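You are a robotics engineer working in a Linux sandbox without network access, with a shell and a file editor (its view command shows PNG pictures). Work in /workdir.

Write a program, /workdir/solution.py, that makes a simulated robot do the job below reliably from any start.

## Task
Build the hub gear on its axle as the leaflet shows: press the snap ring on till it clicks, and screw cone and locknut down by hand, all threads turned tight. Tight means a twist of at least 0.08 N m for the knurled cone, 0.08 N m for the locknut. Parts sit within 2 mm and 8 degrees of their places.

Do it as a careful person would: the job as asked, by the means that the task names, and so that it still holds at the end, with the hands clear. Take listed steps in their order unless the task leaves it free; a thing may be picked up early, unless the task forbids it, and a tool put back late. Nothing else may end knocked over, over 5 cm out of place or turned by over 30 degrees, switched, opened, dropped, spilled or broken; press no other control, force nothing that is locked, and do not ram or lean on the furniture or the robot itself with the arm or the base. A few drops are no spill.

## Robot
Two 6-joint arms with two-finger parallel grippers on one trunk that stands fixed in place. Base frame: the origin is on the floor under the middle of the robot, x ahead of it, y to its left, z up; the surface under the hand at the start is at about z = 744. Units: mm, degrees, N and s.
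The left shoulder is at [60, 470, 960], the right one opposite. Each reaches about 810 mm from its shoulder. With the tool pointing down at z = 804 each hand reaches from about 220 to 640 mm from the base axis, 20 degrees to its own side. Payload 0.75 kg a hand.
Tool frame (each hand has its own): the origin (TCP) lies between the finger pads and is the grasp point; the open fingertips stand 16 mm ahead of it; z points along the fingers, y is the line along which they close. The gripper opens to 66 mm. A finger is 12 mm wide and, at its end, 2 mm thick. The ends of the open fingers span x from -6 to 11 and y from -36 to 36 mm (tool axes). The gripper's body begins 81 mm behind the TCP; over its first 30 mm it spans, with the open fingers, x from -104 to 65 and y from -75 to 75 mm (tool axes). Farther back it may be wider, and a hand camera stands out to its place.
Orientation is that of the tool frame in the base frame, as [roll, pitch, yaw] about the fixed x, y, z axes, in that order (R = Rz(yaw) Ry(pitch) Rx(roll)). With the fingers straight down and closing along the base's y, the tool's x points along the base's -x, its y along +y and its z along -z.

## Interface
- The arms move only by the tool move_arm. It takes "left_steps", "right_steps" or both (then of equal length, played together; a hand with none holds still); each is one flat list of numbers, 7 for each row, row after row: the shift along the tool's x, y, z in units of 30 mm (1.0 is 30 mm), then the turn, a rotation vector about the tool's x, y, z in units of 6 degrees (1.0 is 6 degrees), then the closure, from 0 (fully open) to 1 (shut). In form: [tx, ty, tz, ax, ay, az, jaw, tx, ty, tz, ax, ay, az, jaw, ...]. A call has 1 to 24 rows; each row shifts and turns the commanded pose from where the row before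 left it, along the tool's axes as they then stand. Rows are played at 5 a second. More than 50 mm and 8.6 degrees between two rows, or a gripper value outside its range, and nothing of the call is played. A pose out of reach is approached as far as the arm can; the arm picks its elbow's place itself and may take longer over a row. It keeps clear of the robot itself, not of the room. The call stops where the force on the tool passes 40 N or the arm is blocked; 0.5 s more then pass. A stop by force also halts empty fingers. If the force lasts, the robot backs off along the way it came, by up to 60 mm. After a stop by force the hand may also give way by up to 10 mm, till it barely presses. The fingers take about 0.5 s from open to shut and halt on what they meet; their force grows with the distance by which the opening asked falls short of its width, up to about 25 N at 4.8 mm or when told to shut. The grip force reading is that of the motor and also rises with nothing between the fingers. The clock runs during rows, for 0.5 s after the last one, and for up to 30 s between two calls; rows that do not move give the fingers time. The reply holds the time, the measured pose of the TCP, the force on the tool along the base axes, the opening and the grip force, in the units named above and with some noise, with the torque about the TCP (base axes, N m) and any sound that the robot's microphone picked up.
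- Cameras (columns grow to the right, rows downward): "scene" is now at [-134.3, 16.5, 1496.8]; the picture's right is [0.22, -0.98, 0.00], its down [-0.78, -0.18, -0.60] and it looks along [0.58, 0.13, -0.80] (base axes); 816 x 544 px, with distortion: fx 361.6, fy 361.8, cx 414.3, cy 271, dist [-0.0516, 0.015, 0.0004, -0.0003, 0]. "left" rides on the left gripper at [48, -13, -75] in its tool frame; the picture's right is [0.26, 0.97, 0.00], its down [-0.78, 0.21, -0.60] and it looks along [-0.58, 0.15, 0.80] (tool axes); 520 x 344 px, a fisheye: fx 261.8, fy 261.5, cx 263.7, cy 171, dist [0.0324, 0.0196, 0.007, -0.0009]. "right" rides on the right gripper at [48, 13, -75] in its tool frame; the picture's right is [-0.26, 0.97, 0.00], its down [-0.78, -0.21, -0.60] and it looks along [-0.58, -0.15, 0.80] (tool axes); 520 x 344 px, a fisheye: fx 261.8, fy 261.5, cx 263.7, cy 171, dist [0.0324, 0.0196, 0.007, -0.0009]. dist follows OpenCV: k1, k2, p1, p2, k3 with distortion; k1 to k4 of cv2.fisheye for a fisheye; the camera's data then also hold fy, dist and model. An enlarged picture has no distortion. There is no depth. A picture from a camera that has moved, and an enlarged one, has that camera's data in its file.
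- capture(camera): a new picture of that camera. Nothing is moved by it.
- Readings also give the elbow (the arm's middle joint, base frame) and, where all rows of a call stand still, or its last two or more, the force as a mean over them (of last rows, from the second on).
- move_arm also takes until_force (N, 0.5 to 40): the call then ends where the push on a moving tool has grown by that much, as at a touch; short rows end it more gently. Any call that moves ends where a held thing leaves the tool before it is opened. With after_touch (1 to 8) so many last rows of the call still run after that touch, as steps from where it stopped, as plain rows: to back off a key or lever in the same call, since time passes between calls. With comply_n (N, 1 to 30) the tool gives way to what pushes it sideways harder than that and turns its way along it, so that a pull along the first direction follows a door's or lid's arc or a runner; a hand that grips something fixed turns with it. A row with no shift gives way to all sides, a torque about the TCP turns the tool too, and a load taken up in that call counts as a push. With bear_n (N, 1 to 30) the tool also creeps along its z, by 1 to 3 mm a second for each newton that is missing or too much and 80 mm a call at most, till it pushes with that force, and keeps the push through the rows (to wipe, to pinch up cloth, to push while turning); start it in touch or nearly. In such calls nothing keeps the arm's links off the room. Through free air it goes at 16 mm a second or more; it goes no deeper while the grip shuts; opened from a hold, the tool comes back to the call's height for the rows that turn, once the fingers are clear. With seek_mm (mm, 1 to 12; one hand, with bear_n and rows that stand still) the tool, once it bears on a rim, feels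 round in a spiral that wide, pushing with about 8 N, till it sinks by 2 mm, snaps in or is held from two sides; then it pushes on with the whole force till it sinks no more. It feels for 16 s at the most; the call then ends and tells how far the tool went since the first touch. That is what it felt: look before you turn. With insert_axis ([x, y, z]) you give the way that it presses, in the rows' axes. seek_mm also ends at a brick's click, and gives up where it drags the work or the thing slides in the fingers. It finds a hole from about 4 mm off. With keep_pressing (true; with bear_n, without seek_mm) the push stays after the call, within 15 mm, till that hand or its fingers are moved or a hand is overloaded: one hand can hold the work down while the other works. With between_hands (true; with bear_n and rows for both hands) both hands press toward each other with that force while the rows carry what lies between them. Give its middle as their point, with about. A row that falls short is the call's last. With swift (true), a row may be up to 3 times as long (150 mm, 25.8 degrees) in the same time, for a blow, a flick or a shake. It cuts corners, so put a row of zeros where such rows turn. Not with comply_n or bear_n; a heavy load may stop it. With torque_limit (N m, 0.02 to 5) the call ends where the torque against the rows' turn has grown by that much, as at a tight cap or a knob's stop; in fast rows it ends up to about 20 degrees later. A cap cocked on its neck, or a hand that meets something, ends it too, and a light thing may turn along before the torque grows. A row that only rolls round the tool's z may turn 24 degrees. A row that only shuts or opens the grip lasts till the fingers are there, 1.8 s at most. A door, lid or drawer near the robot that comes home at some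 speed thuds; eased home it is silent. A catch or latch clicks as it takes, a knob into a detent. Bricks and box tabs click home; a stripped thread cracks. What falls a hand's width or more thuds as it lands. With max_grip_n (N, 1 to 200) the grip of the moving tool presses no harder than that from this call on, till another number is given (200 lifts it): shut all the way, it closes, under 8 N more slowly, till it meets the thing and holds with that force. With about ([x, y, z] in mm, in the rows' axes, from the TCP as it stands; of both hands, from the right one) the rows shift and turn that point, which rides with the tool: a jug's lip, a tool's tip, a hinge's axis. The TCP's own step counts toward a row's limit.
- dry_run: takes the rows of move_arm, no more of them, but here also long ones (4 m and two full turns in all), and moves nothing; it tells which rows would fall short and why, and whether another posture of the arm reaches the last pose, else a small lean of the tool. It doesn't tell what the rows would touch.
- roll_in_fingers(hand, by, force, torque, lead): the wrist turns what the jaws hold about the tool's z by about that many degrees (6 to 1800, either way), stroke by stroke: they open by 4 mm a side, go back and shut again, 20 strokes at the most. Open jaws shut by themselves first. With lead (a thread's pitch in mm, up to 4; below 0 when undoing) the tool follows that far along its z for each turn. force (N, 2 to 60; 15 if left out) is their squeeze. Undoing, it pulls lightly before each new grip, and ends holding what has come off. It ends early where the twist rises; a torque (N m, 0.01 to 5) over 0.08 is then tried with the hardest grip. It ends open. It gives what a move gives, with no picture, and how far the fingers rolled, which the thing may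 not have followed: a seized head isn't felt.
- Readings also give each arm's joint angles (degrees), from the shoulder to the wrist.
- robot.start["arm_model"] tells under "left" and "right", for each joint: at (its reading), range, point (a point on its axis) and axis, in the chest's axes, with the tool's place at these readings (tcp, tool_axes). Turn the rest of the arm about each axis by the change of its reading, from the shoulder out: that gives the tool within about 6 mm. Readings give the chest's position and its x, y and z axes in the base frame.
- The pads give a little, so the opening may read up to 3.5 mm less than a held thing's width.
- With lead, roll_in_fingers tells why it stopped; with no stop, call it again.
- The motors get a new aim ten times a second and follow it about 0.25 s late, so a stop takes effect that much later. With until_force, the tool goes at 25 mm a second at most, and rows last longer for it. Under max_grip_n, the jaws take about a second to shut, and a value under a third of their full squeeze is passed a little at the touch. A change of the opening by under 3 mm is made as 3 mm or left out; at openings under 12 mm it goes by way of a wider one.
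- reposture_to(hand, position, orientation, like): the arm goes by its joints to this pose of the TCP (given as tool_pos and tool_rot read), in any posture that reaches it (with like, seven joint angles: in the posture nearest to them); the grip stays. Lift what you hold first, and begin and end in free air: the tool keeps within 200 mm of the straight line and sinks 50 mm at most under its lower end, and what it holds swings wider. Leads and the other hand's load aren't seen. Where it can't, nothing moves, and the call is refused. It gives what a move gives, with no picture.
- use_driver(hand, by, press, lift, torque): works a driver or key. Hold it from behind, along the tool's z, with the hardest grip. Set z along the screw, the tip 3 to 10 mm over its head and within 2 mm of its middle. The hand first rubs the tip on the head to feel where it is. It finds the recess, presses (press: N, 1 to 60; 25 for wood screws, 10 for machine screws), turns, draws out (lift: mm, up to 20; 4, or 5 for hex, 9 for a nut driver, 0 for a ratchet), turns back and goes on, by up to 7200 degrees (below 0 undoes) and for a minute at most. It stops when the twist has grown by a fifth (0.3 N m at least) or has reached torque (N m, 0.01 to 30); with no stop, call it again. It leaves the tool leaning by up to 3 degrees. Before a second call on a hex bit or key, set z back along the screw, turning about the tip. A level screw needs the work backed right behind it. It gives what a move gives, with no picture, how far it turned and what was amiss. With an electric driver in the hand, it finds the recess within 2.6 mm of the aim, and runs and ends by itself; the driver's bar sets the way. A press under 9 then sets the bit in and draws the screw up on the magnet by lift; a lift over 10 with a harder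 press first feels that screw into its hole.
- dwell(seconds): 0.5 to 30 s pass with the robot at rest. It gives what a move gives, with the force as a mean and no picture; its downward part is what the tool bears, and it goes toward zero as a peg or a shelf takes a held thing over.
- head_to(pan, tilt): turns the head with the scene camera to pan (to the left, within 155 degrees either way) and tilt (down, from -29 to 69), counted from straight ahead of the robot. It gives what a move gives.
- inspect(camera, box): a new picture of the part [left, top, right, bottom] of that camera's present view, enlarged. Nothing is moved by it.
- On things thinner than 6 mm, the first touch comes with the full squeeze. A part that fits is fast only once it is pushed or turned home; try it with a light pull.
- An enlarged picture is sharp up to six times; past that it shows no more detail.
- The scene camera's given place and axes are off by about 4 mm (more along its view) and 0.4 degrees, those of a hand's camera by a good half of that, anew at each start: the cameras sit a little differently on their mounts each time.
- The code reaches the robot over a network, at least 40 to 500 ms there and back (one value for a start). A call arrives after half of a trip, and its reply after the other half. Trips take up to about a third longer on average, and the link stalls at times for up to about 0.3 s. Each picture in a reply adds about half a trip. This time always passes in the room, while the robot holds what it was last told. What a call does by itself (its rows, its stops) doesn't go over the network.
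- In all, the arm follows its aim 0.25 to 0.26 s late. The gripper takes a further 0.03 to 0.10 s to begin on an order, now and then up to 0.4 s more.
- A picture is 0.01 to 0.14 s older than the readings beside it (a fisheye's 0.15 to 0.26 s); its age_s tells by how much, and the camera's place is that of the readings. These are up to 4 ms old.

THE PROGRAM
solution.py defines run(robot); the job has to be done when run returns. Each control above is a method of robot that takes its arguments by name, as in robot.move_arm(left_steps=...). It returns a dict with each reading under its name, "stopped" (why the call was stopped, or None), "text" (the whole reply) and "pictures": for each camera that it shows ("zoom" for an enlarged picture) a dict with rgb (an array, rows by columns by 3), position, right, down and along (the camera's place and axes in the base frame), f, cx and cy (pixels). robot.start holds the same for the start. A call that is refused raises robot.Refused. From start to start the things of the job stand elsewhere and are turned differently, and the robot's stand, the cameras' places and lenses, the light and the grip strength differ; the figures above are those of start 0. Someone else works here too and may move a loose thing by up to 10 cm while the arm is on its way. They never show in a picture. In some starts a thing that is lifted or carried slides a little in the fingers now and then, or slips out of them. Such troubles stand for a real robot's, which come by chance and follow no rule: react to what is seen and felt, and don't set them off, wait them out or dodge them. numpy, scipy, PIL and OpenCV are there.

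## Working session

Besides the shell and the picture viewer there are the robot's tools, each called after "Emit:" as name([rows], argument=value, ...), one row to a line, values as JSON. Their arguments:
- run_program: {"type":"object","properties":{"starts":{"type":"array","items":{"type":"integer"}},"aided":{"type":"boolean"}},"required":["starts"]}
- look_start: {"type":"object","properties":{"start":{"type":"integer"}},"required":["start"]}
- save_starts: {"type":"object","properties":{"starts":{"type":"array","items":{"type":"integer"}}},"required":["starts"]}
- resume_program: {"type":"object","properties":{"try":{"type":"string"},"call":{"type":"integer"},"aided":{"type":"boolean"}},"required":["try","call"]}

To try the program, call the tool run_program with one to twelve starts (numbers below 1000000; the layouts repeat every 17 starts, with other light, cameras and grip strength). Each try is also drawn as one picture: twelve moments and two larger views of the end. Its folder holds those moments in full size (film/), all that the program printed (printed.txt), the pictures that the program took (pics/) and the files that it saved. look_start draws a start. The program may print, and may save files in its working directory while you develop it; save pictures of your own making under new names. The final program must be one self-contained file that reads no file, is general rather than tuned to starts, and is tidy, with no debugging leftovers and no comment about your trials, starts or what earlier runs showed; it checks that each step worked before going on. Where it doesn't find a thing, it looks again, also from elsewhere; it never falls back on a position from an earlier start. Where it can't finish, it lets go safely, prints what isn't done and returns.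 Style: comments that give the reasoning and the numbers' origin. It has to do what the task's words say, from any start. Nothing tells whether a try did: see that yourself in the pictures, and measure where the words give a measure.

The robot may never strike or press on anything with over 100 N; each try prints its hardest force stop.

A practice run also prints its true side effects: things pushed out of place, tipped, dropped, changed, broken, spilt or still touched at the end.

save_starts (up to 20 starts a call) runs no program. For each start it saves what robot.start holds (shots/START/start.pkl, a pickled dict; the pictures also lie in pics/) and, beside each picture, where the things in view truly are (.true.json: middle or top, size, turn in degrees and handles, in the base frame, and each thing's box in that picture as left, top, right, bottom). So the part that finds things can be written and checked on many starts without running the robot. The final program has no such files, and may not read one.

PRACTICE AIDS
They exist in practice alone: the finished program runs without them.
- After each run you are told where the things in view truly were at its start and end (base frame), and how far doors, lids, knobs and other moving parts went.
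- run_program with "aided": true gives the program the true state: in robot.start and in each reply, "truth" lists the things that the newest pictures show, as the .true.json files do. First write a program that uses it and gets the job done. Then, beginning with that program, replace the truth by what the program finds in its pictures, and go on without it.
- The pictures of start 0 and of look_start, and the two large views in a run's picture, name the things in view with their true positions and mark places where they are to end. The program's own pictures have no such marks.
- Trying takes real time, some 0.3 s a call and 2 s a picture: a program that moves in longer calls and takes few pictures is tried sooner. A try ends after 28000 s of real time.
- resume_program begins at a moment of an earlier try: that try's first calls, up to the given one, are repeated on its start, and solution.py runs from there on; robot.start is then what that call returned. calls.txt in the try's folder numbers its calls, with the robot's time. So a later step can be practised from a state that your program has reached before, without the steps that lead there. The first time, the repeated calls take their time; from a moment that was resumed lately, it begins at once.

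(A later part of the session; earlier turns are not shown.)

Emit:
run_program(starts=[360,361,362,363,364,366,368,369])

```text
start 360: the program ran to its end; ended at 2877 s after 2150 calls; force stops 0; side effects: none; picture: runs/070_start360/film.png
truly, at the start (base frame, mm): ball cage middle [435.0, 38.0, 753.0], turned -90.0 degrees; ball cage middle [435.0, -25.0, 753.0], turned -90.0 degrees; planet carrier middle [510.0, -12.0, 753.0], turned -90.0 degrees; planet gear middle [381.0, -60.0, 749.0], turned -104.0 degrees; planet gear middle [406.0, -120.0, 749.0], turned -87.0 degrees; planet pin middle [513.0, -278.0, 754.0], turned 53.0 degrees; planet gear middle [378.0, -186.0, 751.0], turned -97.0 degrees; gear ring middle [617.0, 31.0, 755.0], turned -104.0 degrees; pawl middle [384.0, -280.0, 750.0], turned 45.0 degrees; bronze clutch middle [450.0, -73.0, 750.0], turned -101.0 degrees; ball ring middle [638.0, -114.0, 753.0], turned -115.0 degrees; sprocket driver middle [511.0, -221.0, 755.0], turned -54.0 degrees; dust ring middle [592.0, -295.0, 753.0], turned -90.0 degrees; three-lug sprocket middle [638.0, -200.0, 755.0], turned -90.0 degrees; snap ring middle [435.0, -290.0, 755.0], turned -90.0 degrees; knurled cone middle [458.0, -138.0, 748.0], turned -108.0 degrees
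truly, at the end (base frame, mm): ball cage middle [532.0, -130.0, 825.0], turned -167.0 degrees; ball cage middle [532.0, -130.0, 776.0], turned -122.0 degrees; planet carrier middle [532.0, -130.0, 784.0], turned 139.0 degrees; planet gear middle [548.0, -133.0, 794.0], turned -54.0 degrees; planet gear middle [527.0, -114.0, 794.0], turned -114.0 degrees; planet pin middle [527.0, -114.0, 792.0], turned -91.0 degrees; planet gear middle [521.0, -142.0, 794.0], turned -107.0 degrees; gear ring middle [533.0, -130.0, 800.0], turned -98.0 degrees; pawl middle [515.0, -127.0, 812.0], turned 82.0 degrees; bronze clutch middle [532.0, -130.0, 812.0], turned 174.0 degrees; ball ring middle [532.0, -130.0, 815.0], turned -66.0 degrees; sprocket driver middle [532.0, -130.0, 831.0], turned -115.0 degrees; dust ring middle [532.0, -129.0, 833.0], turned -104.0 degrees; three-lug sprocket middle [532.0, -129.0, 836.0], turned -116.0 degrees; snap ring middle [532.0, -130.0, 840.0], turned 154.0 degrees; knurled cone middle [532.0, -130.0, 847.0], turned -89.0 degrees
T: the ball ring is not where it was.
RESULT hub twisted
RESULT turn_over knurled cone
RESULT flipped knurled cone 90
T: the knurled cone does not go into its place.
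RESULT turn_over knurled cone
Done: the hub is built, the snap ring has clicked, and cone and locknut are tight.

start 361: the program ran to its end; ended at 2948 s after 2220 calls; force stops 0; side effects: none; picture: runs/070_start361/film.png
truly, at the start (base frame, mm): ball cage middle [285.0, 138.0, 753.0], turned -90.0 degrees; ball cage middle [285.0, 75.0, 753.0], turned -90.0 degrees; planet carrier middle [360.0, 88.0, 753.0], turned -90.0 degrees; planet pin middle [274.0, -106.0, 754.0], turned -51.0 degrees; planet gear middle [235.0, 68.0, 749.0], turned -74.0 degrees; planet gear middle [233.0, 24.0, 749.0], turned -72.0 degrees; planet gear middle [242.0, -82.0, 749.0], turned -93.0 degrees; gear ring middle [448.0, 133.0, 755.0], turned -90.0 degrees; pawl middle [206.0, -183.0, 750.0], turned 19.0 degrees; pawl middle [350.0, -168.0, 750.0], turned 55.0 degrees; bronze clutch middle [325.0, 30.0, 750.0], turned -76.0 degrees; ball ring middle [451.0, -10.0, 753.0], turned -103.0 degrees; sprocket driver middle [402.0, -124.0, 755.0], turned -73.0 degrees; dust ring middle [442.0, -195.0, 753.0], turned -90.0 degrees; three-lug sprocket middle [488.0, -100.0, 755.0], turned -90.0 degrees; snap ring middle [285.0, -190.0, 755.0], turned -90.0 degrees
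truly, at the end (base frame, mm): ball cage middle [382.0, -30.0, 825.0], turned -179.0 degrees; ball cage middle [382.0, -30.0, 776.0], turned -103.0 degrees; planet carrier middle [382.0, -30.0, 784.0], turned -89.0 degrees; planet pin middle [399.0, -30.0, 792.0], turned 173.0 degrees; planet gear middle [373.0, -15.0, 794.0], turned 5.0 degrees; planet gear middle [374.0, -44.0, 794.0], turned 149.0 degrees; planet gear middle [399.0, -30.0, 794.0], turned 96.0 degrees; gear ring middle [382.0, -30.0, 800.0], turned -89.0 degrees; pawl middle [400.0, -30.0, 812.0], turned -91.0 degrees; pawl middle [365.0, -30.0, 812.0], turned 91.0 degrees; bronze clutch middle [382.0, -30.0, 812.0], turned -91.0 degrees; ball ring middle [382.0, -30.0, 815.0], turned -29.0 degrees; sprocket driver middle [382.0, -30.0, 831.0], turned -91.0 degrees; dust ring middle [382.0, -30.0, 833.0], turned -30.0 degrees; three-lug sprocket middle [382.0, -30.0, 836.0], turned -90.0 degrees; snap ring middle [382.0, -30.0, 840.0], turned 133.0 degrees
T: the gear ring is not where it was.
RESULT turn_over locknut
RESULT flipped locknut 90
RESULT turn_over locknut
T: the fingers did not get hold of the locknut.
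RESULT turn_over locknut
Done: the hub is built, the snap ring has clicked, and cone and locknut are tight.

start 362: the program ran to its end; ended at 3649 s after 2331 calls; force stops 0; side effects: none; picture: runs/070_start362/film.png
truly, at the start (base frame, mm): ball cage middle [385.0, 88.0, 753.0], turned -90.0 degrees; ball cage middle [341.0, 27.0, 747.0], turned -87.0 degrees; planet carrier middle [460.0, 37.0, 753.0], turned -97.0 degrees; planet gear middle [323.0, -36.0, 751.0], turned -94.0 degrees; planet pin middle [424.0, -147.0, 754.0], turned -28.0 degrees; planet gear middle [345.0, -183.0, 749.0], turned -96.0 degrees; planet gear middle [322.0, -148.0, 753.0], turned -90.0 degrees; gear ring middle [541.0, 84.0, 755.0], turned -99.0 degrees; pawl middle [477.0, -233.0, 750.0], turned 79.0 degrees; pawl middle [536.0, -148.0, 750.0], turned -147.0 degrees; bronze clutch middle [377.0, -20.0, 752.0], turned -86.0 degrees; ball ring middle [587.0, -9.0, 753.0], turned 23.0 degrees; sprocket driver middle [477.0, -159.0, 755.0], turned -102.0 degrees; dust ring middle [542.0, -245.0, 753.0], turned -90.0 degrees; three-lug sprocket middle [588.0, -150.0, 755.0], turned -90.0 degrees; snap ring middle [385.0, -240.0, 755.0], turned -90.0 degrees
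truly, at the end (base frame, mm): ball cage middle [482.0, -80.0, 825.0], turned -121.0 degrees; ball cage middle [482.0, -80.0, 776.0], turned 114.0 degrees; planet carrier middle [482.0, -80.0, 784.0], turned 151.0 degrees; planet gear middle [473.0, -66.0, 794.0], turned -67.0 degrees; planet pin middle [473.0, -66.0, 792.0], turned -78.0 degrees; planet gear middle [474.0, -94.0, 794.0], turned 18.0 degrees; planet gear middle [498.0, -80.0, 794.0], turned 80.0 degrees; gear ring middle [482.0, -80.0, 800.0], turned -89.0 degrees; pawl middle [500.0, -80.0, 812.0], turned -89.0 degrees; bronze clutch middle [482.0, -80.0, 812.0], turned -178.0 degrees; ball ring middle [482.0, -80.0, 815.0], turned 8.0 degrees; sprocket driver middle [482.0, -80.0, 831.0], turned -80.0 degrees; dust ring middle [482.0, -80.0, 833.0], turned -70.0 degrees; three-lug sprocket middle [482.0, -80.0, 836.0], turned -79.0 degrees; snap ring middle [482.0, -80.0, 840.0], turned 168.0 degrees; knurled cone middle [482.0, -80.0, 847.0], turned -46.0 degrees
T: the bronze clutch is not where it was.
RESULT hub twisted
RESULT turn_over locknut
RESULT flipped locknut 90
RESULT turn_over locknut
T: the fingers did not get hold of the locknut.
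RESULT turn_over locknut
T: the right arm was stopped: stopped in row 1 (right hand): the held thing left the tool.
RESULT turn_over locknut
Done: the hub is built, the snap ring has clicked, and cone and locknut are tight.

start 363: the program ran to its end; ended at 1675 s after 1287 calls; force stops 0; side effects: none; picture: runs/070_start363/film.png
truly, at the start (base frame, mm): ball cage middle [335.0, 238.0, 753.0], turned -90.0 degrees; ball cage middle [335.0, 175.0, 753.0], turned -90.0 degrees; planet carrier middle [410.0, 188.0, 753.0], turned -90.0 degrees; planet pin middle [383.0, 237.0, 754.0], turned -141.0 degrees; planet gear middle [292.0, 143.0, 749.0], turned -97.0 degrees; planet pin middle [346.0, 110.0, 754.0], turned -50.0 degrees; planet gear middle [346.0, 80.0, 749.0], turned -100.0 degrees; planet pin middle [353.0, 140.0, 754.0], turned 60.0 degrees; planet gear middle [287.0, -60.0, 749.0], turned -90.0 degrees; gear ring middle [503.0, 240.0, 755.0], turned -95.0 degrees; pawl middle [390.0, 127.0, 750.0], turned 110.0 degrees; pawl middle [553.0, -64.0, 750.0], turned -74.0 degrees; bronze clutch middle [430.0, -6.0, 750.0], turned -86.0 degrees; ball ring middle [516.0, 133.0, 753.0], turned 62.0 degrees; sprocket driver middle [402.0, -78.0, 755.0], turned -86.0 degrees; dust ring middle [492.0, -95.0, 753.0], turned -90.0 degrees
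truly, at the end (base frame, mm): ball cage middle [432.0, 70.0, 825.0], turned 122.0 degrees; ball cage middle [432.0, 70.0, 776.0], turned 63.0 degrees; planet carrier middle [432.0, 70.0, 784.0], turned 24.0 degrees; planet gear middle [449.0, 69.0, 794.0], turned 87.0 degrees; planet pin middle [422.0, 56.0, 792.0], turned 145.0 degrees; planet gear middle [426.0, 85.0, 794.0], turned -126.0 degrees; planet gear middle [422.0, 57.0, 794.0], turned -168.0 degrees; gear ring middle [432.0, 70.0, 800.0], turned -94.0 degrees; pawl middle [414.0, 70.0, 812.0], turned 86.0 degrees; bronze clutch middle [432.0, 70.0, 812.0], turned -91.0 degrees; ball ring middle [432.0, 70.0, 815.0], turned 113.0 degrees; sprocket driver middle [432.0, 70.0, 831.0], turned -96.0 degrees; dust ring middle [432.0, 70.0, 833.0], turned -56.0 degrees; three-lug sprocket middle [432.0, 70.0, 836.0], turned -96.0 degrees; snap ring middle [432.0, 70.0, 840.0], turned -173.0 degrees; knurled cone middle [432.0, 70.0, 846.0], turned -124.0 degrees
RESULT turn_over knurled cone
RESULT flipped knurled cone 90
T: no hand can reach the knurled cone.
Not done: the knurled cone could not be fitted, so this and all later steps of the leaflet are left.

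start 364: the program ran to its end; ended at 3142 s after 2371 calls; force stops 1, the hardest at 52 N; side effects: none; picture: runs/070_start364/film.png
truly, at the start (base frame, mm): ball cage middle [385.0, 138.0, 753.0], turned -90.0 degrees; ball cage middle [385.0, 75.0, 753.0], turned -90.0 degrees; planet carrier middle [460.0, 88.0, 753.0], turned -90.0 degrees; planet gear middle [342.0, 50.0, 749.0], turned -68.0 degrees; planet gear middle [418.0, 18.0, 749.0], turned -90.0 degrees; planet pin middle [491.0, 135.0, 754.0], turned -18.0 degrees; planet gear middle [326.0, -34.0, 749.0], turned -85.0 degrees; gear ring middle [555.0, 123.0, 755.0], turned -95.0 degrees; pawl middle [339.0, -179.0, 750.0], turned 70.0 degrees; pawl middle [535.0, -82.0, 750.0], turned 155.0 degrees; bronze clutch middle [365.0, -4.0, 750.0], turned -106.0 degrees; ball ring middle [595.0, 17.0, 753.0], turned -113.0 degrees; sprocket driver middle [457.0, -177.0, 755.0], turned -87.0 degrees; dust ring middle [542.0, -195.0, 753.0], turned -90.0 degrees; three-lug sprocket middle [588.0, -100.0, 755.0], turned -90.0 degrees; snap ring middle [385.0, -190.0, 755.0], turned -90.0 degrees
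truly, at the end (base frame, mm): ball cage middle [482.0, -30.0, 825.0], turned -168.0 degrees; ball cage middle [482.0, -30.0, 776.0], turned 23.0 degrees; planet carrier middle [482.0, -30.0, 784.0], turned 31.0 degrees; planet gear middle [474.0, -16.0, 794.0], turned -127.0 degrees; planet gear middle [499.0, -30.0, 794.0], turned -121.0 degrees; planet gear middle [474.0, -44.0, 794.0], turned -103.0 degrees; gear ring middle [482.0, -30.0, 800.0], turned -91.0 degrees; pawl middle [499.0, -31.0, 812.0], turned -89.0 degrees; bronze clutch middle [482.0, -30.0, 812.0], turned -86.0 degrees; ball ring middle [482.0, -30.0, 815.0], turned -139.0 degrees; sprocket driver middle [482.0, -30.0, 831.0], turned 138.0 degrees; dust ring middle [482.0, -30.0, 833.0], turned -60.0 degrees; three-lug sprocket middle [482.0, -30.0, 836.0], turned -103.0 degrees; snap ring middle [482.0, -30.0, 840.0], turned 89.0 degrees; knurled cone middle [482.0, -30.0, 847.0], turned -121.0 degrees; locknut middle [482.0, -30.0, 856.0], turned -150.0 degrees
T: the right arm was stopped: stopped in row 4 (right hand): the force on the tool passed its limit at 52 N (the reading
RESULT hub twisted
RESULT turn_over locknut
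RESULT flipped locknut 90
T: the locknut has tipped in the fingers.
RESULT turn_over locknut
Done: the hub is built, the snap ring has clicked, and cone and locknut are tight.

start 366: the program ran to its end; ended at 2300 s after 1795 calls; force stops 0; side effects: none; picture: runs/070_start366/film.png
truly, at the start (base frame, mm): ball cage middle [385.0, 38.0, 753.0], turned -90.0 degrees; ball cage middle [385.0, -25.0, 753.0], turned -90.0 degrees; planet carrier middle [460.0, -12.0, 753.0], turned -90.0 degrees; planet pin middle [413.0, -161.0, 754.0], turned 153.0 degrees; planet gear middle [333.0, -64.0, 749.0], turned -104.0 degrees; planet pin middle [438.0, -180.0, 754.0], turned -46.0 degrees; planet gear middle [333.0, -152.0, 751.0], turned -98.0 degrees; planet pin middle [446.0, 41.0, 754.0], turned 59.0 degrees; planet gear middle [322.0, -198.0, 753.0], turned -90.0 degrees; gear ring middle [545.0, -27.0, 755.0], turned 96.0 degrees; pawl middle [332.0, -282.0, 750.0], turned -100.0 degrees; pawl middle [524.0, -210.0, 750.0], turned 126.0 degrees; bronze clutch middle [385.0, -88.0, 754.0], turned -90.0 degrees; ball ring middle [580.0, -109.0, 753.0], turned -1.0 degrees; sprocket driver middle [447.0, -250.0, 756.0], turned -93.0 degrees; dust ring middle [542.0, -295.0, 753.0], turned -90.0 degrees
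truly, at the end (base frame, mm): ball cage middle [482.0, -130.0, 825.0], turned -148.0 degrees; ball cage middle [482.0, -130.0, 776.0], turned -121.0 degrees; planet carrier middle [482.0, -130.0, 784.0], turned 142.0 degrees; planet pin middle [476.0, -114.0, 792.0], turned 109.0 degrees; planet gear middle [476.0, -114.0, 794.0], turned -124.0 degrees; planet pin middle [471.0, -143.0, 792.0], turned 7.0 degrees; planet gear middle [471.0, -143.0, 794.0], turned -26.0 degrees; planet gear middle [498.0, -132.0, 794.0], turned 58.0 degrees; gear ring middle [482.0, -130.0, 800.0], turned 82.0 degrees; pawl middle [499.0, -132.0, 812.0], turned -98.0 degrees; bronze clutch middle [482.0, -130.0, 812.0], turned -97.0 degrees; ball ring middle [482.0, -130.0, 815.0], turned -39.0 degrees; sprocket driver middle [482.0, -130.0, 831.0], turned 148.0 degrees; dust ring middle [482.0, -130.0, 833.0], turned -91.0 degrees; three-lug sprocket middle [482.0, -130.0, 836.0], turned -91.0 degrees; snap ring middle [482.0, -130.0, 840.0], turned 106.0 degrees
RESULT hub twisted
RESULT turn_over knurled cone
RESULT flipped knurled cone 90
RESULT turn_over knurled cone
T: the right arm was stopped: stopped in row 2 (right hand): the held thing left the tool.
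Done: the hub is built, the snap ring has clicked, and cone and locknut are tight.

start 368: the program ran to its end; ended at 2873 s after 1998 calls; force stops 0; side effects: none; picture: runs/070_start368/film.png
truly, at the start (base frame, mm): ball cage middle [385.0, 88.0, 753.0], turned -90.0 degrees; ball cage middle [385.0, 25.0, 753.0], turned -90.0 degrees; planet carrier middle [460.0, 38.0, 753.0], turned -90.0 degrees; planet pin middle [332.0, -2.0, 754.0], turned 99.0 degrees; planet gear middle [347.0, -53.0, 749.0], turned -71.0 degrees; planet gear middle [347.0, -189.0, 749.0], turned -92.0 degrees; planet gear middle [322.0, -148.0, 753.0], turned -90.0 degrees; gear ring middle [536.0, 63.0, 755.0], turned -176.0 degrees; pawl middle [525.0, -143.0, 750.0], turned -105.0 degrees; pawl middle [429.0, -247.0, 750.0], turned 96.0 degrees; bronze clutch middle [413.0, -58.0, 750.0], turned -96.0 degrees; ball ring middle [575.0, -63.0, 753.0], turned -80.0 degrees; sprocket driver middle [474.0, -210.0, 755.0], turned -84.0 degrees; dust ring middle [542.0, -245.0, 753.0], turned -90.0 degrees; three-lug sprocket middle [588.0, -150.0, 755.0], turned -90.0 degrees; snap ring middle [385.0, -240.0, 755.0], turned -90.0 degrees
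truly, at the end (base frame, mm): ball cage middle [482.0, -80.0, 825.0], turned -110.0 degrees; ball cage middle [482.0, -80.0, 776.0], turned -103.0 degrees; planet carrier middle [482.0, -80.0, 784.0], turned 149.0 degrees; planet gear middle [474.0, -65.0, 794.0], turned 27.0 degrees; planet gear middle [473.0, -94.0, 794.0], turned 23.0 degrees; planet gear middle [499.0, -80.0, 794.0], turned 88.0 degrees; gear ring middle [483.0, -80.0, 800.0], turned 90.0 degrees; pawl middle [500.0, -79.0, 812.0], turned -90.0 degrees; ball ring middle [482.0, -80.0, 815.0], turned -80.0 degrees; sprocket driver middle [482.0, -80.0, 831.0], turned 19.0 degrees; dust ring middle [482.0, -80.0, 833.0], turned -90.0 degrees; three-lug sprocket middle [482.0, -80.0, 836.0], turned -102.0 degrees; snap ring middle [482.0, -80.0, 840.0], turned 60.0 degrees; knurled cone middle [482.0, -80.0, 847.0], turned -79.0 degrees; locknut middle [482.0, -80.0, 856.0], turned -30.0 degrees; cassette spacer middle [324.0, -412.0, 755.0], turned -90.0 degrees
T: the fingers did not get hold of the pawl.
RESULT hub twisted
RESULT turn_over locknut
RESULT flipped locknut 90
RESULT turn_over locknut
Done: the hub is built, the snap ring has clicked, and cone and locknut are tight.

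start 369: the program ran to its end; ended at 2865 s after 2060 calls; force stops 0; side effects: none; picture: runs/070_start369/film.png
truly, at the start (base frame, mm): ball cage middle [385.0, 38.0, 753.0], turned -90.0 degrees; ball cage middle [385.0, -25.0, 753.0], turned -90.0 degrees; planet carrier middle [460.0, -12.0, 753.0], turned -90.0 degrees; planet pin middle [430.0, -221.0, 754.0], turned 88.0 degrees; planet gear middle [331.0, -115.0, 749.0], turned -95.0 degrees; planet pin middle [347.0, -13.0, 754.0], turned -49.0 degrees; planet gear middle [326.0, -164.0, 749.0], turned -86.0 degrees; planet gear middle [341.0, -237.0, 749.0], turned -82.0 degrees; gear ring middle [573.0, -20.0, 755.0], turned 115.0 degrees; pawl middle [420.0, -151.0, 750.0], turned -57.0 degrees; pawl middle [415.0, -186.0, 750.0], turned 104.0 degrees; bronze clutch middle [385.0, -88.0, 754.0], turned -90.0 degrees; ball ring middle [573.0, -103.0, 753.0], turned 88.0 degrees; sprocket driver middle [461.0, -273.0, 755.0], turned -76.0 degrees; dust ring middle [542.0, -295.0, 753.0], turned -90.0 degrees; three-lug sprocket middle [588.0, -200.0, 755.0], turned -90.0 degrees
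truly, at the end (base frame, mm): ball cage middle [482.0, -130.0, 825.0], turned -72.0 degrees; ball cage middle [482.0, -130.0, 776.0], turned -59.0 degrees; planet carrier middle [482.0, -130.0, 784.0], turned -97.0 degrees; planet pin middle [476.0, -115.0, 792.0], turned 71.0 degrees; planet gear middle [472.0, -143.0, 794.0], turned 4.0 degrees; planet gear middle [498.0, -132.0, 794.0], turned -33.0 degrees; planet gear middle [476.0, -115.0, 794.0], turned -87.0 degrees; gear ring middle [482.0, -130.0, 800.0], turned 83.0 degrees; pawl middle [500.0, -133.0, 812.0], turned -97.0 degrees; pawl middle [465.0, -129.0, 812.0], turned 83.0 degrees; bronze clutch middle [482.0, -130.0, 812.0], turned -97.0 degrees; ball ring middle [482.0, -130.0, 815.0], turned 57.0 degrees; sprocket driver middle [482.0, -130.0, 831.0], turned 131.0 degrees; dust ring middle [482.0, -131.0, 833.0], turned -114.0 degrees; three-lug sprocket middle [482.0, -130.0, 836.0], turned -109.0 degrees; snap ring middle [482.0, -130.0, 840.0], turned 31.0 degrees
T: the ball cage does not go into its place.
RESULT turn_over knurled cone
RESULT flipped knurled cone 90
RESULT turn_over knurled cone
Done: the hub is built, the snap ring has clicked, and cone and locknut are tight.
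```

```bash
cd /workdir; grep -n "RESULT\|Trouble\|Not done" runs/070_start363/log.txt | head -30; awk '/RESULT turn_over/{f=1} f' runs/070_start363/log.txt | cut -c1-220 | head -70
```

```text
397:RESULT turn_over knurled cone
411:RESULT flipped knurled cone 90
468:Trouble: no hand can reach the knurled cone.
472:Trouble: no hand can reach the knurled cone.
476:Trouble: no hand can reach the knurled cone.
480:Trouble: no hand can reach the knurled cone.
484:Trouble: no hand can reach the knurled cone.
488:Trouble: no hand can reach the knurled cone.
492:Trouble: no hand can reach the knurled cone.
496:Trouble: no hand can reach the knurled cone.
498:Not done: the knurled cone could not be fitted, so this and all later steps of the leaflet are left.
RESULT turn_over knurled cone
  choose knurled cone direct 6.7 pick 1.4 seat 0.7 lean 0
    loose knurled cone score 0.94 lean 8 [ 2.54 -0.39 -1.82] [379.98   5.97 744.74]
    loose knurled cone score 0.74 lean 0 [-1.14  0.83  0.46] [378.84   6.8  745.19]
  pick knurled cone left cost 7.9 b 6 tilt 44 turn 264 lift 0.0 slope 0
    redo [1.8 0.5 1. ] [-0.3  1.3  1.4] [-0.4 -1.8  1.2]
    approach [ 2.4 -1.1  0.5] [-0.1 -0.1  1.6] [-0.3  0.  -0.7] [1.  0.3 2.5] elbow 76 [0.22 0.14 1.  ] 0.8
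    shut: miss [ 0.58 -0.82  0.96] grounded
    shut: width 22.8 of 24.3
    held knurled cone score 0.71 w 22.8 [-0.36  0.13  0.   -0.34 -0.21  0.3 ]
    held knurled cone score 0.58 w 22.8 [-0.04  0.04  0.05  0.03  0.08 -0.03]
    approach [ 0.   0.7 -1.6] [0.1 1.5 1.2] [-0.5 -0.3  1.7] [-0.9 -0.  -0.4] elbow 115 [0.22 0.14 1.  ] 0.8
    sink -0:0.0 -2:1.8 [-0.22 -0.84]
    attempt 0: above -0.7 lift 0.0 mouth 0
RESULT flipped knurled cone 90
  choose knurled cone direct inf pick 0.8 seat 1.0 lean 90
    loose knurled cone score 0.64 lean 90 [-4.2   0.04 -0.22] [421.75 243.53 758.44]
  pick knurled cone left cost 1.5 b 270 tilt -88 turn 180 lift 0.0 slope 0
    approach [1.3 0.7 2. ] [ 0.  -1.2 -0.3] [-0.2 -0.8 -0.7] [0.8 0.1 1.2] elbow 100 [0.22 0.14 1.  ] 0.8
    shut: miss [ 0.7  -0.32  1.15] 
    shut: width 22.4 of 24.3
    held knurled cone score 0.39 w 22.4 [-0.4   0.17  0.31 -0.    0.23 -0.15]
    held knurled cone score 0.40 w 22.4 [ 0.02  0.01  0.03 -0.    0.04 -0.02]
    approach [ 2.1  0.5 -1.4] [-0.1  0.5  0.3] [-0.1 -0.5  0.9] [-0.3  0.   0.6] elbow 96 [0.22 0.14 1.  ] 0.9
    sink 1:0.0 -2:1.4 [-0.35  0.17]
    attempt 0: above -1.1 lift 0.0 mouth 0
== checkpoint 18_1035 call 1035
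  choose knurled cone direct 5.9 pick 0.8 seat 1.0 lean 90
    loose knurled cone score 0.72 lean 91 [-6.61  0.97  0.29] [433.19 229.42 759.03]
  pick knurled cone left cost 5.9 b 270 tilt -46 turn 264 lift 0.0 slope 0
    approach [0.1 0.2 0.2] [0.3 1.2 0.5] [ 0.3 -0.2 -0.1] [ 0.8  0.2 -0.3] elbow 112 [0.22 0.14 1.  ] 0.9
    shut: miss [ 0.79 -0.01 -0.25] 
    shut: width 22.4 of 24.3
    held knurled cone score 0.56 w 22.4 [-0.58 -0.13  0.99  0.98 -1.4   0.96]
    held knurled cone score 0.68 w 22.4 [-0.45  0.02  0.88 -0.31  0.18 -0.33]
    stand 0.91 n 48 [ 0.11  0.08  0.    0.   -0.    0.25]
    approach [0.9 1.3 1.8] [ 0.7  0.  -0.1] [-0.1 -0.4  0.1] [ 0.1 -0.1 -0.4] elbow 92 [0.15 0.14 1.  ] 0.9
    sink 11:0.0 6:-0.0 2:0.3 -2:0.9 [-0.23 -0.37]
    attempt 0: above -1.6 lift 0.0 mouth 12
    held knurled cone score 0.72 w 22.4 [ 0.09 -0.08 -0.13  0.16  0.08  0.2 ]
    check knurled cone score 0.62 [ 0.98  0.61  4.46 -0.49 -2.26 -0.03]
    check knurled cone score 0.68 [-0.49  0.07 -4.91 -0.65 -1.22  0.01]
== checkpoint 19_1071 call 1071
  stroke knurled cone left by -300 tilt 2 cost 1.3
    check knurled cone score 0.66 [-0.15 -0.11 -4.04  2.84  1.09  0.02]
    approach [-1.   0.2  3.7] [ 0.6  0.5 -0.9] [ 0.1 -0.7 -0.5] [ 0.4 -0.2 -0.9] elbow 57 [-0.05  0.14  1.  ] 0.9
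    shut: miss [ 0.13 -0.44 -0.93] 
    shut: width 23.0 of 24.3
    twists 0.04 0.06 0.04 0.07 0.04 0.03 0.05 0.07 0.06 0.06 0.03 0.04 0.01 0.08 0.03 0.09 0.06 0.12 0.05 0.03 w 23.0  [0.35 0.42 0.08]
    left -1.0 turns 0.8 tight False
  stroke knurled cone left by -300 tilt 2 cost 2.1
    check knurled cone score 0.79 [-0.9   0.21 -1.13 -0.62  0.83  0.  ]
    approach [ 0.5 -0.2  2.3] [0.8 0.4 0.7] [-0.5 -0.3  0.5] [-0.7 -0.1 -1. ] elbow 58 [-0.05  0.14  1.  ] 0.9
    shut: miss [-0.57  0.47 -1.05] 
    shut: width 22.6 of 24.3
    twists 0.08 0.05 0.03 0.05 -0.01 0.06 0.1 0.05 0.03 0.01 0.05 0.05 0.02 0.06 0.07 0.08 0.02 0.04 0.1 0.04 w 22.4  [-0.43 -0.95  0.09]
    left -2.1 turns 1.7 tight False
  stroke knurled cone left by -300 tilt 2 cost 5.1
    check knurled cone score 0.80 [-0.88  0.1  -1.02  0.77  2.09 -0.  ]
    approach [ 1.5 -0.5  1.7] [-0.3  0.3  0.6] [ 0.5 -0.  -0.2] [0.4 0.4 0.9] elbow 57 [-0.05  0.14  1.  ] 0.8
    shut: miss [ 0.51 -0.02  0.85] 
    shut: width 22.6 of 24.3
    twists 0.03 0.05 0.03 0.03 0.02 0.03 0.06 0.06 0.0 0.06 0.04 0.04 0.08 0.06 0.06 0.07 0.05 0.1 0.02 0.08 w 22.6  [ 0.39 -0.36  0.07]
    left -2.0 turns 2.5 tight False
  stroke knurled cone left by -300 tilt 2 cost 4.4
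    check knurled cone score 0.82 [-0.38  0.48 -1.29  0.65  1.8  -0.01]
    approach [1.2 1.7 3.9] [0.3 0.9 0.9] [ 0.3 -0.6 -0.3] [-0.5 -1.  -0.3] elbow 58 [-0.05  0.14  1.  ] 0.9
    shut: miss [-1.1  -0.29 -0.29] 
    shut: width 22.8 of 24.3
    twists 0.06 0.06 0.04 0.05 0.03 0.05 0.07 0.02 0.02 0.02 0.02 0.08 0.06 0.04 -0.0 0.06 0.09 0.07 0.08 0.05 w 22.8  [-0.11 -1.22  0.08]
```

```bash
cd /workdir; for s in 360 362 364 368 369; do echo == $s; grep -n "RESULT\|Trouble\|stroke three\|stroke planet c\|stroke gear\|built three\|built sprocket\|sprocket" runs/070_start$s/log.txt | cut -c1-170 | tail -32; done | head -150
```

```text
== 360
3:   lost ['ball cage', 'ball cage', 'planet carrier', 'planet pin', 'planet pin', 'planet pin', 'planet gear', 'planet gear', 'planet gear', 'gear ring', 'pawl', 'pawl',
9:   found three-lug sprocket 1.13 [105.67 -69.9    9.88] -90 0
14:   found sprocket driver 1.02 [-21.36 -90.66  -0.19] 65 0
94:  stroke planet carrier right by -120 tilt 14 cost 1.4
268:Trouble: the ball ring is not where it was.
310:  choose sprocket driver direct 2.6 pick 0.8 seat 1.6 lean 0
311:    loose sprocket driver score 0.84 lean 1 [-0.29 -0.15 -1.34] [ 511.14 -223.24  744.33]
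312:  pick sprocket driver right cost 2.6 b 354 tilt 14 turn 120 lift 0.0 slope 0
316:    held sprocket driver score 0.85 w 41.2 [-0.27  0.2   0.37  0.01 -0.06  0.01]
317:    held sprocket driver score 0.84 w 41.2 [ 0.08  0.01 -0.06  0.07  0.02 -0.  ]
323:    held sprocket driver score 0.84 w 41.2 [-0.03  0.02 -0.   -0.09 -0.33 -0.17]
324:    check sprocket driver score 0.77 [ 0.73  0.57  0.95  0.27 -0.39  0.15]
334:    built sprocket driver score 0.79 [  0.35   0.29  -0.89  -0.25  -0.47 120.73]
341:  choose three-lug sprocket direct 6.2 pick 2.1 seat 3.9 lean 0
342:    loose three-lug sprocket score 0.92 lean 0 [ 0.38  0.94 -1.65] [ 639.   -202.36  754.11]
343:  pick three-lug sprocket right cost 6.3 b 111 tilt 20 turn 240 lift 0.0 slope 0
347:    held three-lug sprocket score 0.89 w 55.6 [ 0.79  0.24 -0.72 -0.53  0.33 -0.26]
348:    held three-lug sprocket score 0.85 w 55.6 [ 0.03  0.   -0.02 -0.01  0.04  0.02]
349:    built sprocket driver score 0.76 [  0.55   0.55  -1.11  -0.25  -1.   120.7 ]
353:    held three-lug sprocket score 0.83 w 55.6 [ 0.05  0.01 -0.08 -0.12  2.96  0.18]
354:    built sprocket driver score 0.66 [ -0.21   0.1   -0.44  -0.27  -0.29 119.91]
358:    held three-lug sprocket score 0.85 w 55.6 [ 0.   -0.01  0.02  0.01  0.15  0.03]
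359:    check three-lug sprocket score 0.91 [ 0.63 -0.01  1.58  0.22 -0.04 -0.39]
361:  stroke three-lug sprocket right by -12 tilt 14 cost 3.9
362:    built three-lug sprocket score 0.91 [   0.59   -0.24   -0.7     0.41    0.45 -120.07]
367:    built three-lug sprocket score 0.91 [   0.61    0.18   -0.63    0.45    0.47 -131.88]
368:RESULT hub twisted
378:    built sprocket driver score 0.60 [ -0.06  -0.09  -0.57  -0.04  -0.11 119.99]
394:RESULT turn_over knurled cone
407:RESULT flipped knurled cone 90
475:Trouble: the knurled cone does not go into its place.
552:RESULT turn_over knurled cone
== 362
112:  stroke planet carrier right by -114 tilt 8 cost 1.3
184:  stroke planet carrier right by 4 tilt -10 cost 1.6
247:Trouble: the bronze clutch is not where it was.
306:  choose sprocket driver direct 2.7 pick 0.9 seat 1.7 lean 0
307:    loose sprocket driver score 0.85 lean 0 [ 0.98 -0.34 -0.7 ] [ 482.11 -153.88  744.58]
308:  pick sprocket driver right cost 2.7 b 24 tilt 14 turn 120 lift 0.0 slope 0
312:    held sprocket driver score 0.82 w 40.8 [ 0.29  0.22  0.24 -0.41 -0.15 -0.08]
313:    held sprocket driver score 0.82 w 40.8 [-0.   -0.02  0.01  0.06  0.01 -0.01]
318:    held sprocket driver score 0.78 w 40.8 [ 0.07  0.04 -0.09 -0.06  0.06  0.06]
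319:    check sprocket driver score 0.73 [ 0.55  0.11 -0.4   0.32 -0.48  0.26]
329:    built sprocket driver score 0.79 [  0.17   0.3   -0.88  -0.26  -0.43 120.91]
336:  choose three-lug sprocket direct 5.8 pick 1.8 seat 3.8 lean 0
337:    loose three-lug sprocket score 0.92 lean 0 [ 0.7   0.54 -0.58] [ 593.02 -143.41  754.79]
338:  pick three-lug sprocket right cost 5.8 b 125 tilt 20 turn 240 lift 0.0 slope 0
342:    held three-lug sprocket score 0.90 w 55.4 [-0.73  0.16 -0.02  0.07 -0.33 -0.07]
343:    held three-lug sprocket score 0.85 w 55.4 [ 0.02  0.01 -0.01 -0.02  0.06  0.  ]
344:    built sprocket driver score 0.76 [ -0.55  -0.48   0.27  -0.08   0.28 119.99]
348:    held three-lug sprocket score 0.86 w 55.4 [ 0.03  0.01 -0.09  0.05 -0.06  0.02]
349:    check three-lug sprocket score 0.90 [ 0.4   0.61  0.46  0.09 -0.24 -0.08]
351:  stroke three-lug sprocket right by 12 tilt 14 cost 3.9
352:    built three-lug sprocket score 0.90 [   0.24    0.46   -1.17    0.37   -0.32 -119.86]
357:    built three-lug sprocket score 0.89 [   0.62    0.88   -1.37    0.25   -0.28 -108.02]
358:RESULT hub twisted
368:    built sprocket driver score 0.66 [ -0.5   -0.56   0.63  -0.21   0.07 119.95]
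373:    built sprocket driver score 0.63 [ -0.77  -0.87   0.11  -0.06   0.22 119.27]
452:RESULT turn_over locknut
465:RESULT flipped locknut 90
529:RESULT turn_over locknut
536:Trouble: the fingers did not get hold of the locknut.
594:RESULT turn_over locknut
610:Trouble: the right arm was stopped: stopped in row 1 (right hand): the held thing left the tool; the commanded pose is now the measured one.
662:RESULT turn_over locknut
== 364
3:   lost ['ball cage', 'ball cage', 'planet carrier', 'planet pin', 'planet pin', 'planet pin', 'planet gear', 'planet gear', 'planet gear', 'gear ring', 'pawl', 'pawl',
7:   found three-lug sprocket 1.16 [105.49 -70.     9.88] -90 0
11:   found sprocket driver 1.06 [ -25.6  -146.79   -0.25] 34 0
93:  stroke planet carrier right by 120 tilt 20 cost 2.1
251:Trouble: the right arm was stopped: stopped in row 4 (right hand): the force on the tool passed its limit at 52 N (the readings are from after the stop); the commande
294:  choose sprocket driver direct 3.4 pick 0.8 seat 2.1 lean 0
295:    loose sprocket driver score 0.88 lean 0 [-0.31 -0.21 -1.46] [ 455.21 -173.7   744.19]
296:  pick sprocket driver right cost 3.4 b 288 tilt -16 turn 0 lift 0.0 slope 0
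300:    held sprocket driver score 0.86 w 40.9 [-0.16  0.08  0.08  0.27 -0.19  0.14]
301:    held sprocket driver score 0.68 w 40.9 [-0.58 -0.09  2.41  0.17  0.7   0.57]
306:    held sprocket driver score 0.71 w 40.9 [-0.05  0.28 -0.06 -0.74 -0.24 -0.26]
307:    check sprocket driver score 0.71 [-0.   -0.66  1.42 -0.16  0.2  -0.34]
317:    built sprocket driver score 0.75 [-0.15 -0.05 -0.99  0.34 -0.34 -0.03]
324:  choose three-lug sprocket direct 6.5 pick 2.2 seat 4.3 lean 0
325:    loose three-lug sprocket score 0.91 lean 0 [ 0.46  0.44 -1.19] [586.41 -95.17 754.59]
326:  pick three-lug sprocket right cost 6.5 b 125 tilt 26 turn 0 lift 0.0 slope 0
330:    held three-lug sprocket score 0.86 w 55.6 [-0.46  0.13 -0.06  0.42 -0.11 -0.13]
331:    held three-lug sprocket score 0.79 w 55.6 [ 0.01  0.    0.02 -0.02  0.02  0.01]
332:    built sprocket driver score 0.75 [ 0.16  0.88 -1.13  0.64 -0.34  0.85]
336:    held three-lug sprocket score 0.78 w 55.6 [ 0.06  0.01 -0.07 -0.06  2.54  0.16]
337:    built sprocket driver score 0.76 [ 0.09  0.32 -1.24  0.68 -0.31  0.83]
343:    held three-lug sprocket score 0.82 w 55.6 [ 0.12  0.04 -0.16 -0.14  4.03  0.26]
344:    check three-lug sprocket score 0.91 [-0.21  0.78  2.3   0.23 -0.14 -0.29]
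346:  stroke three-lug sprocket right by -12 tilt 20 cost 4.1
347:    built three-lug sprocket score 0.91 [-0.71  0.34  0.15 -0.45  0.23 -0.52]
352:    built three-lug sprocket score 0.90 [ -0.27   0.28   0.25  -0.41   0.28 -12.35]
353:RESULT hub twisted
362:    built sprocket driver score 0.70 [ 0.32  0.4  -0.91  0.34 -0.54  0.92]
520:RESULT turn_over locknut
532:RESULT flipped locknut 90
554:Trouble: the locknut has tipped in the fingers.
740:RESULT turn_over locknut
== 368
3:   lost ['ball cage', 'ball cage', 'planet carrier', 'planet pin', 'planet pin', 'planet pin', 'planet gear', 'planet gear', 'planet gear', 'gear ring', 'pawl', 'pawl',
9:   found three-lug sprocket 1.15 [105.77 -69.84   9.85] -90 0
11:   found sprocket driver 1.05 [  -8.59 -129.3    -0.24] 36 0
101:  stroke planet carrier right by -119 tilt 8 cost 1.2
229:Trouble: the fingers did not get hold of the pawl.
327:  choose sprocket driver direct 2.5 pick 0.8 seat 1.5 lean 0
328:    loose sprocket driver score 0.84 lean 0 [ 0.11 -0.25 -0.34] [ 476.69 -211.68  745.57]
329:  pick sprocket driver right cost 2.5 b 252 tilt 14 turn 240 lift 0.0 slope 0
333:    held sprocket driver score 0.84 w 40.7 [-0.72  0.19  0.3  -0.56 -0.12  0.19]
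334:    held sprocket driver score 0.81 w 40.7 [ 0.06  0.01 -0.02  0.03  0.02 -0.01]
339:    held sprocket driver score 0.80 w 40.7 [ 0.05  0.   -0.03 -0.01  0.05 -0.02]
340:    check sprocket driver score 0.81 [ 0.54  0.12  0.89  0.23 -0.37  0.07]
350:    built sprocket driver score 0.79 [   0.18   -0.13   -0.87    0.34   -0.05 -119.97]
358:  choose three-lug sprocket direct 5.7 pick 1.8 seat 3.6 lean 0
359:    loose three-lug sprocket score 0.92 lean 0 [ 0.43  0.03 -1.05] [ 591.76 -152.68  754.95]
360:  pick three-lug sprocket right cost 5.8 b 111 tilt 20 turn 120 lift 0.0 slope 0
364:    held three-lug sprocket score 0.86 w 55.7 [-0.49  0.1  -0.15 -0.2  -0.1   0.17]
365:    held three-lug sprocket score 0.81 w 55.7 [ 0.02 -0.01  0.01  0.01  0.01  0.03]
366:    built sprocket driver score 0.68 [   0.44    0.15   -1.07    0.3     0.15 -120.06]
370:    held three-lug sprocket score 0.78 w 55.7 [ 0.04 -0.   -0.04 -0.06  1.45  0.11]
371:    built sprocket driver score 0.70 [   0.3    -0.01   -0.78    0.54   -0.35 -119.98]
375:    held three-lug sprocket score 0.85 w 55.7 [ 0.01  0.02 -0.04 -0.01  0.56  0.04]
376:    check three-lug sprocket score 0.91 [ 0.19  0.24  1.9   0.03 -0.16 -0.18]
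378:  stroke three-lug sprocket right by -12 tilt 8 cost 3.9
379:    built three-lug sprocket score 0.89 [ -0.06   0.23  -0.3   -0.58   0.3  119.78]
384:    built three-lug sprocket score 0.90 [  0.06   0.37  -0.2   -0.55   0.36 107.94]
385:RESULT hub twisted
394:    built sprocket driver score 0.63 [   0.25   -0.29   -0.72    0.21   -0.02 -119.97]
399:    built sprocket driver score 0.61 [   0.22   -0.03   -0.8     0.15    0.22 -119.3 ]
496:RESULT turn_over locknut
508:RESULT flipped locknut 90
576:RESULT turn_over locknut
== 369
3:   lost ['ball cage', 'ball cage', 'planet carrier', 'planet pin', 'planet pin', 'planet pin', 'planet gear', 'planet gear', 'planet gear', 'gear ring', 'pawl', 'pawl',
8:   found three-lug sprocket 1.13 [105.6  -69.74   9.85] -90 0
12:   found sprocket driver 1.03 [ -20.98 -142.77   -0.2 ] 44 0
359:Trouble: the ball cage does not go into its place.
384:  choose sprocket driver direct 2.1 pick 0.7 seat 1.3 lean 0
385:    loose sprocket driver score 0.85 lean 0 [-0.91  0.07  0.18] [ 460.38 -271.41  746.84]
386:  pick sprocket driver right cost 2.1 b 270 tilt -4 turn 0 lift 0.0 slope 0
390:    held sprocket driver score 0.86 w 40.6 [-0.34 -0.24  0.15  0.14 -0.29 -0.01]
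391:    held sprocket driver score 0.75 w 40.6 [ 0.02 -0.03  0.05  0.09  0.21 -0.  ]
396:    held sprocket driver score 0.76 w 40.6 [-0.03 -0.01  0.05 -0.02 -0.04 -0.02]
401:    held sprocket driver score 0.76 w 40.6 [ 0.02 -0.01 -0.    0.05  0.03  0.03]
406:    held sprocket driver score 0.74 w 40.6 [-0.11 -0.07 -0.12  0.16 -0.81  0.15]
411:    held sprocket driver score 0.74 w 40.6 [-0.03  0.12  0.04 -0.22 -0.02 -0.16]
412:    check sprocket driver score 0.69 [-0.07 -0.43  0.56 -0.1   0.43 -0.11]
422:    built sprocket driver score 0.74 [ 0.18 -0.72 -0.83 -0.05 -0.08 -0.36]
429:  choose three-lug sprocket direct 4.9 pick 1.4 seat 2.8 lean 0
430:    loose three-lug sprocket score 0.92 lean 0 [ 0.56 -0.8  -0.27] [ 587.69 -198.    756.44]
```

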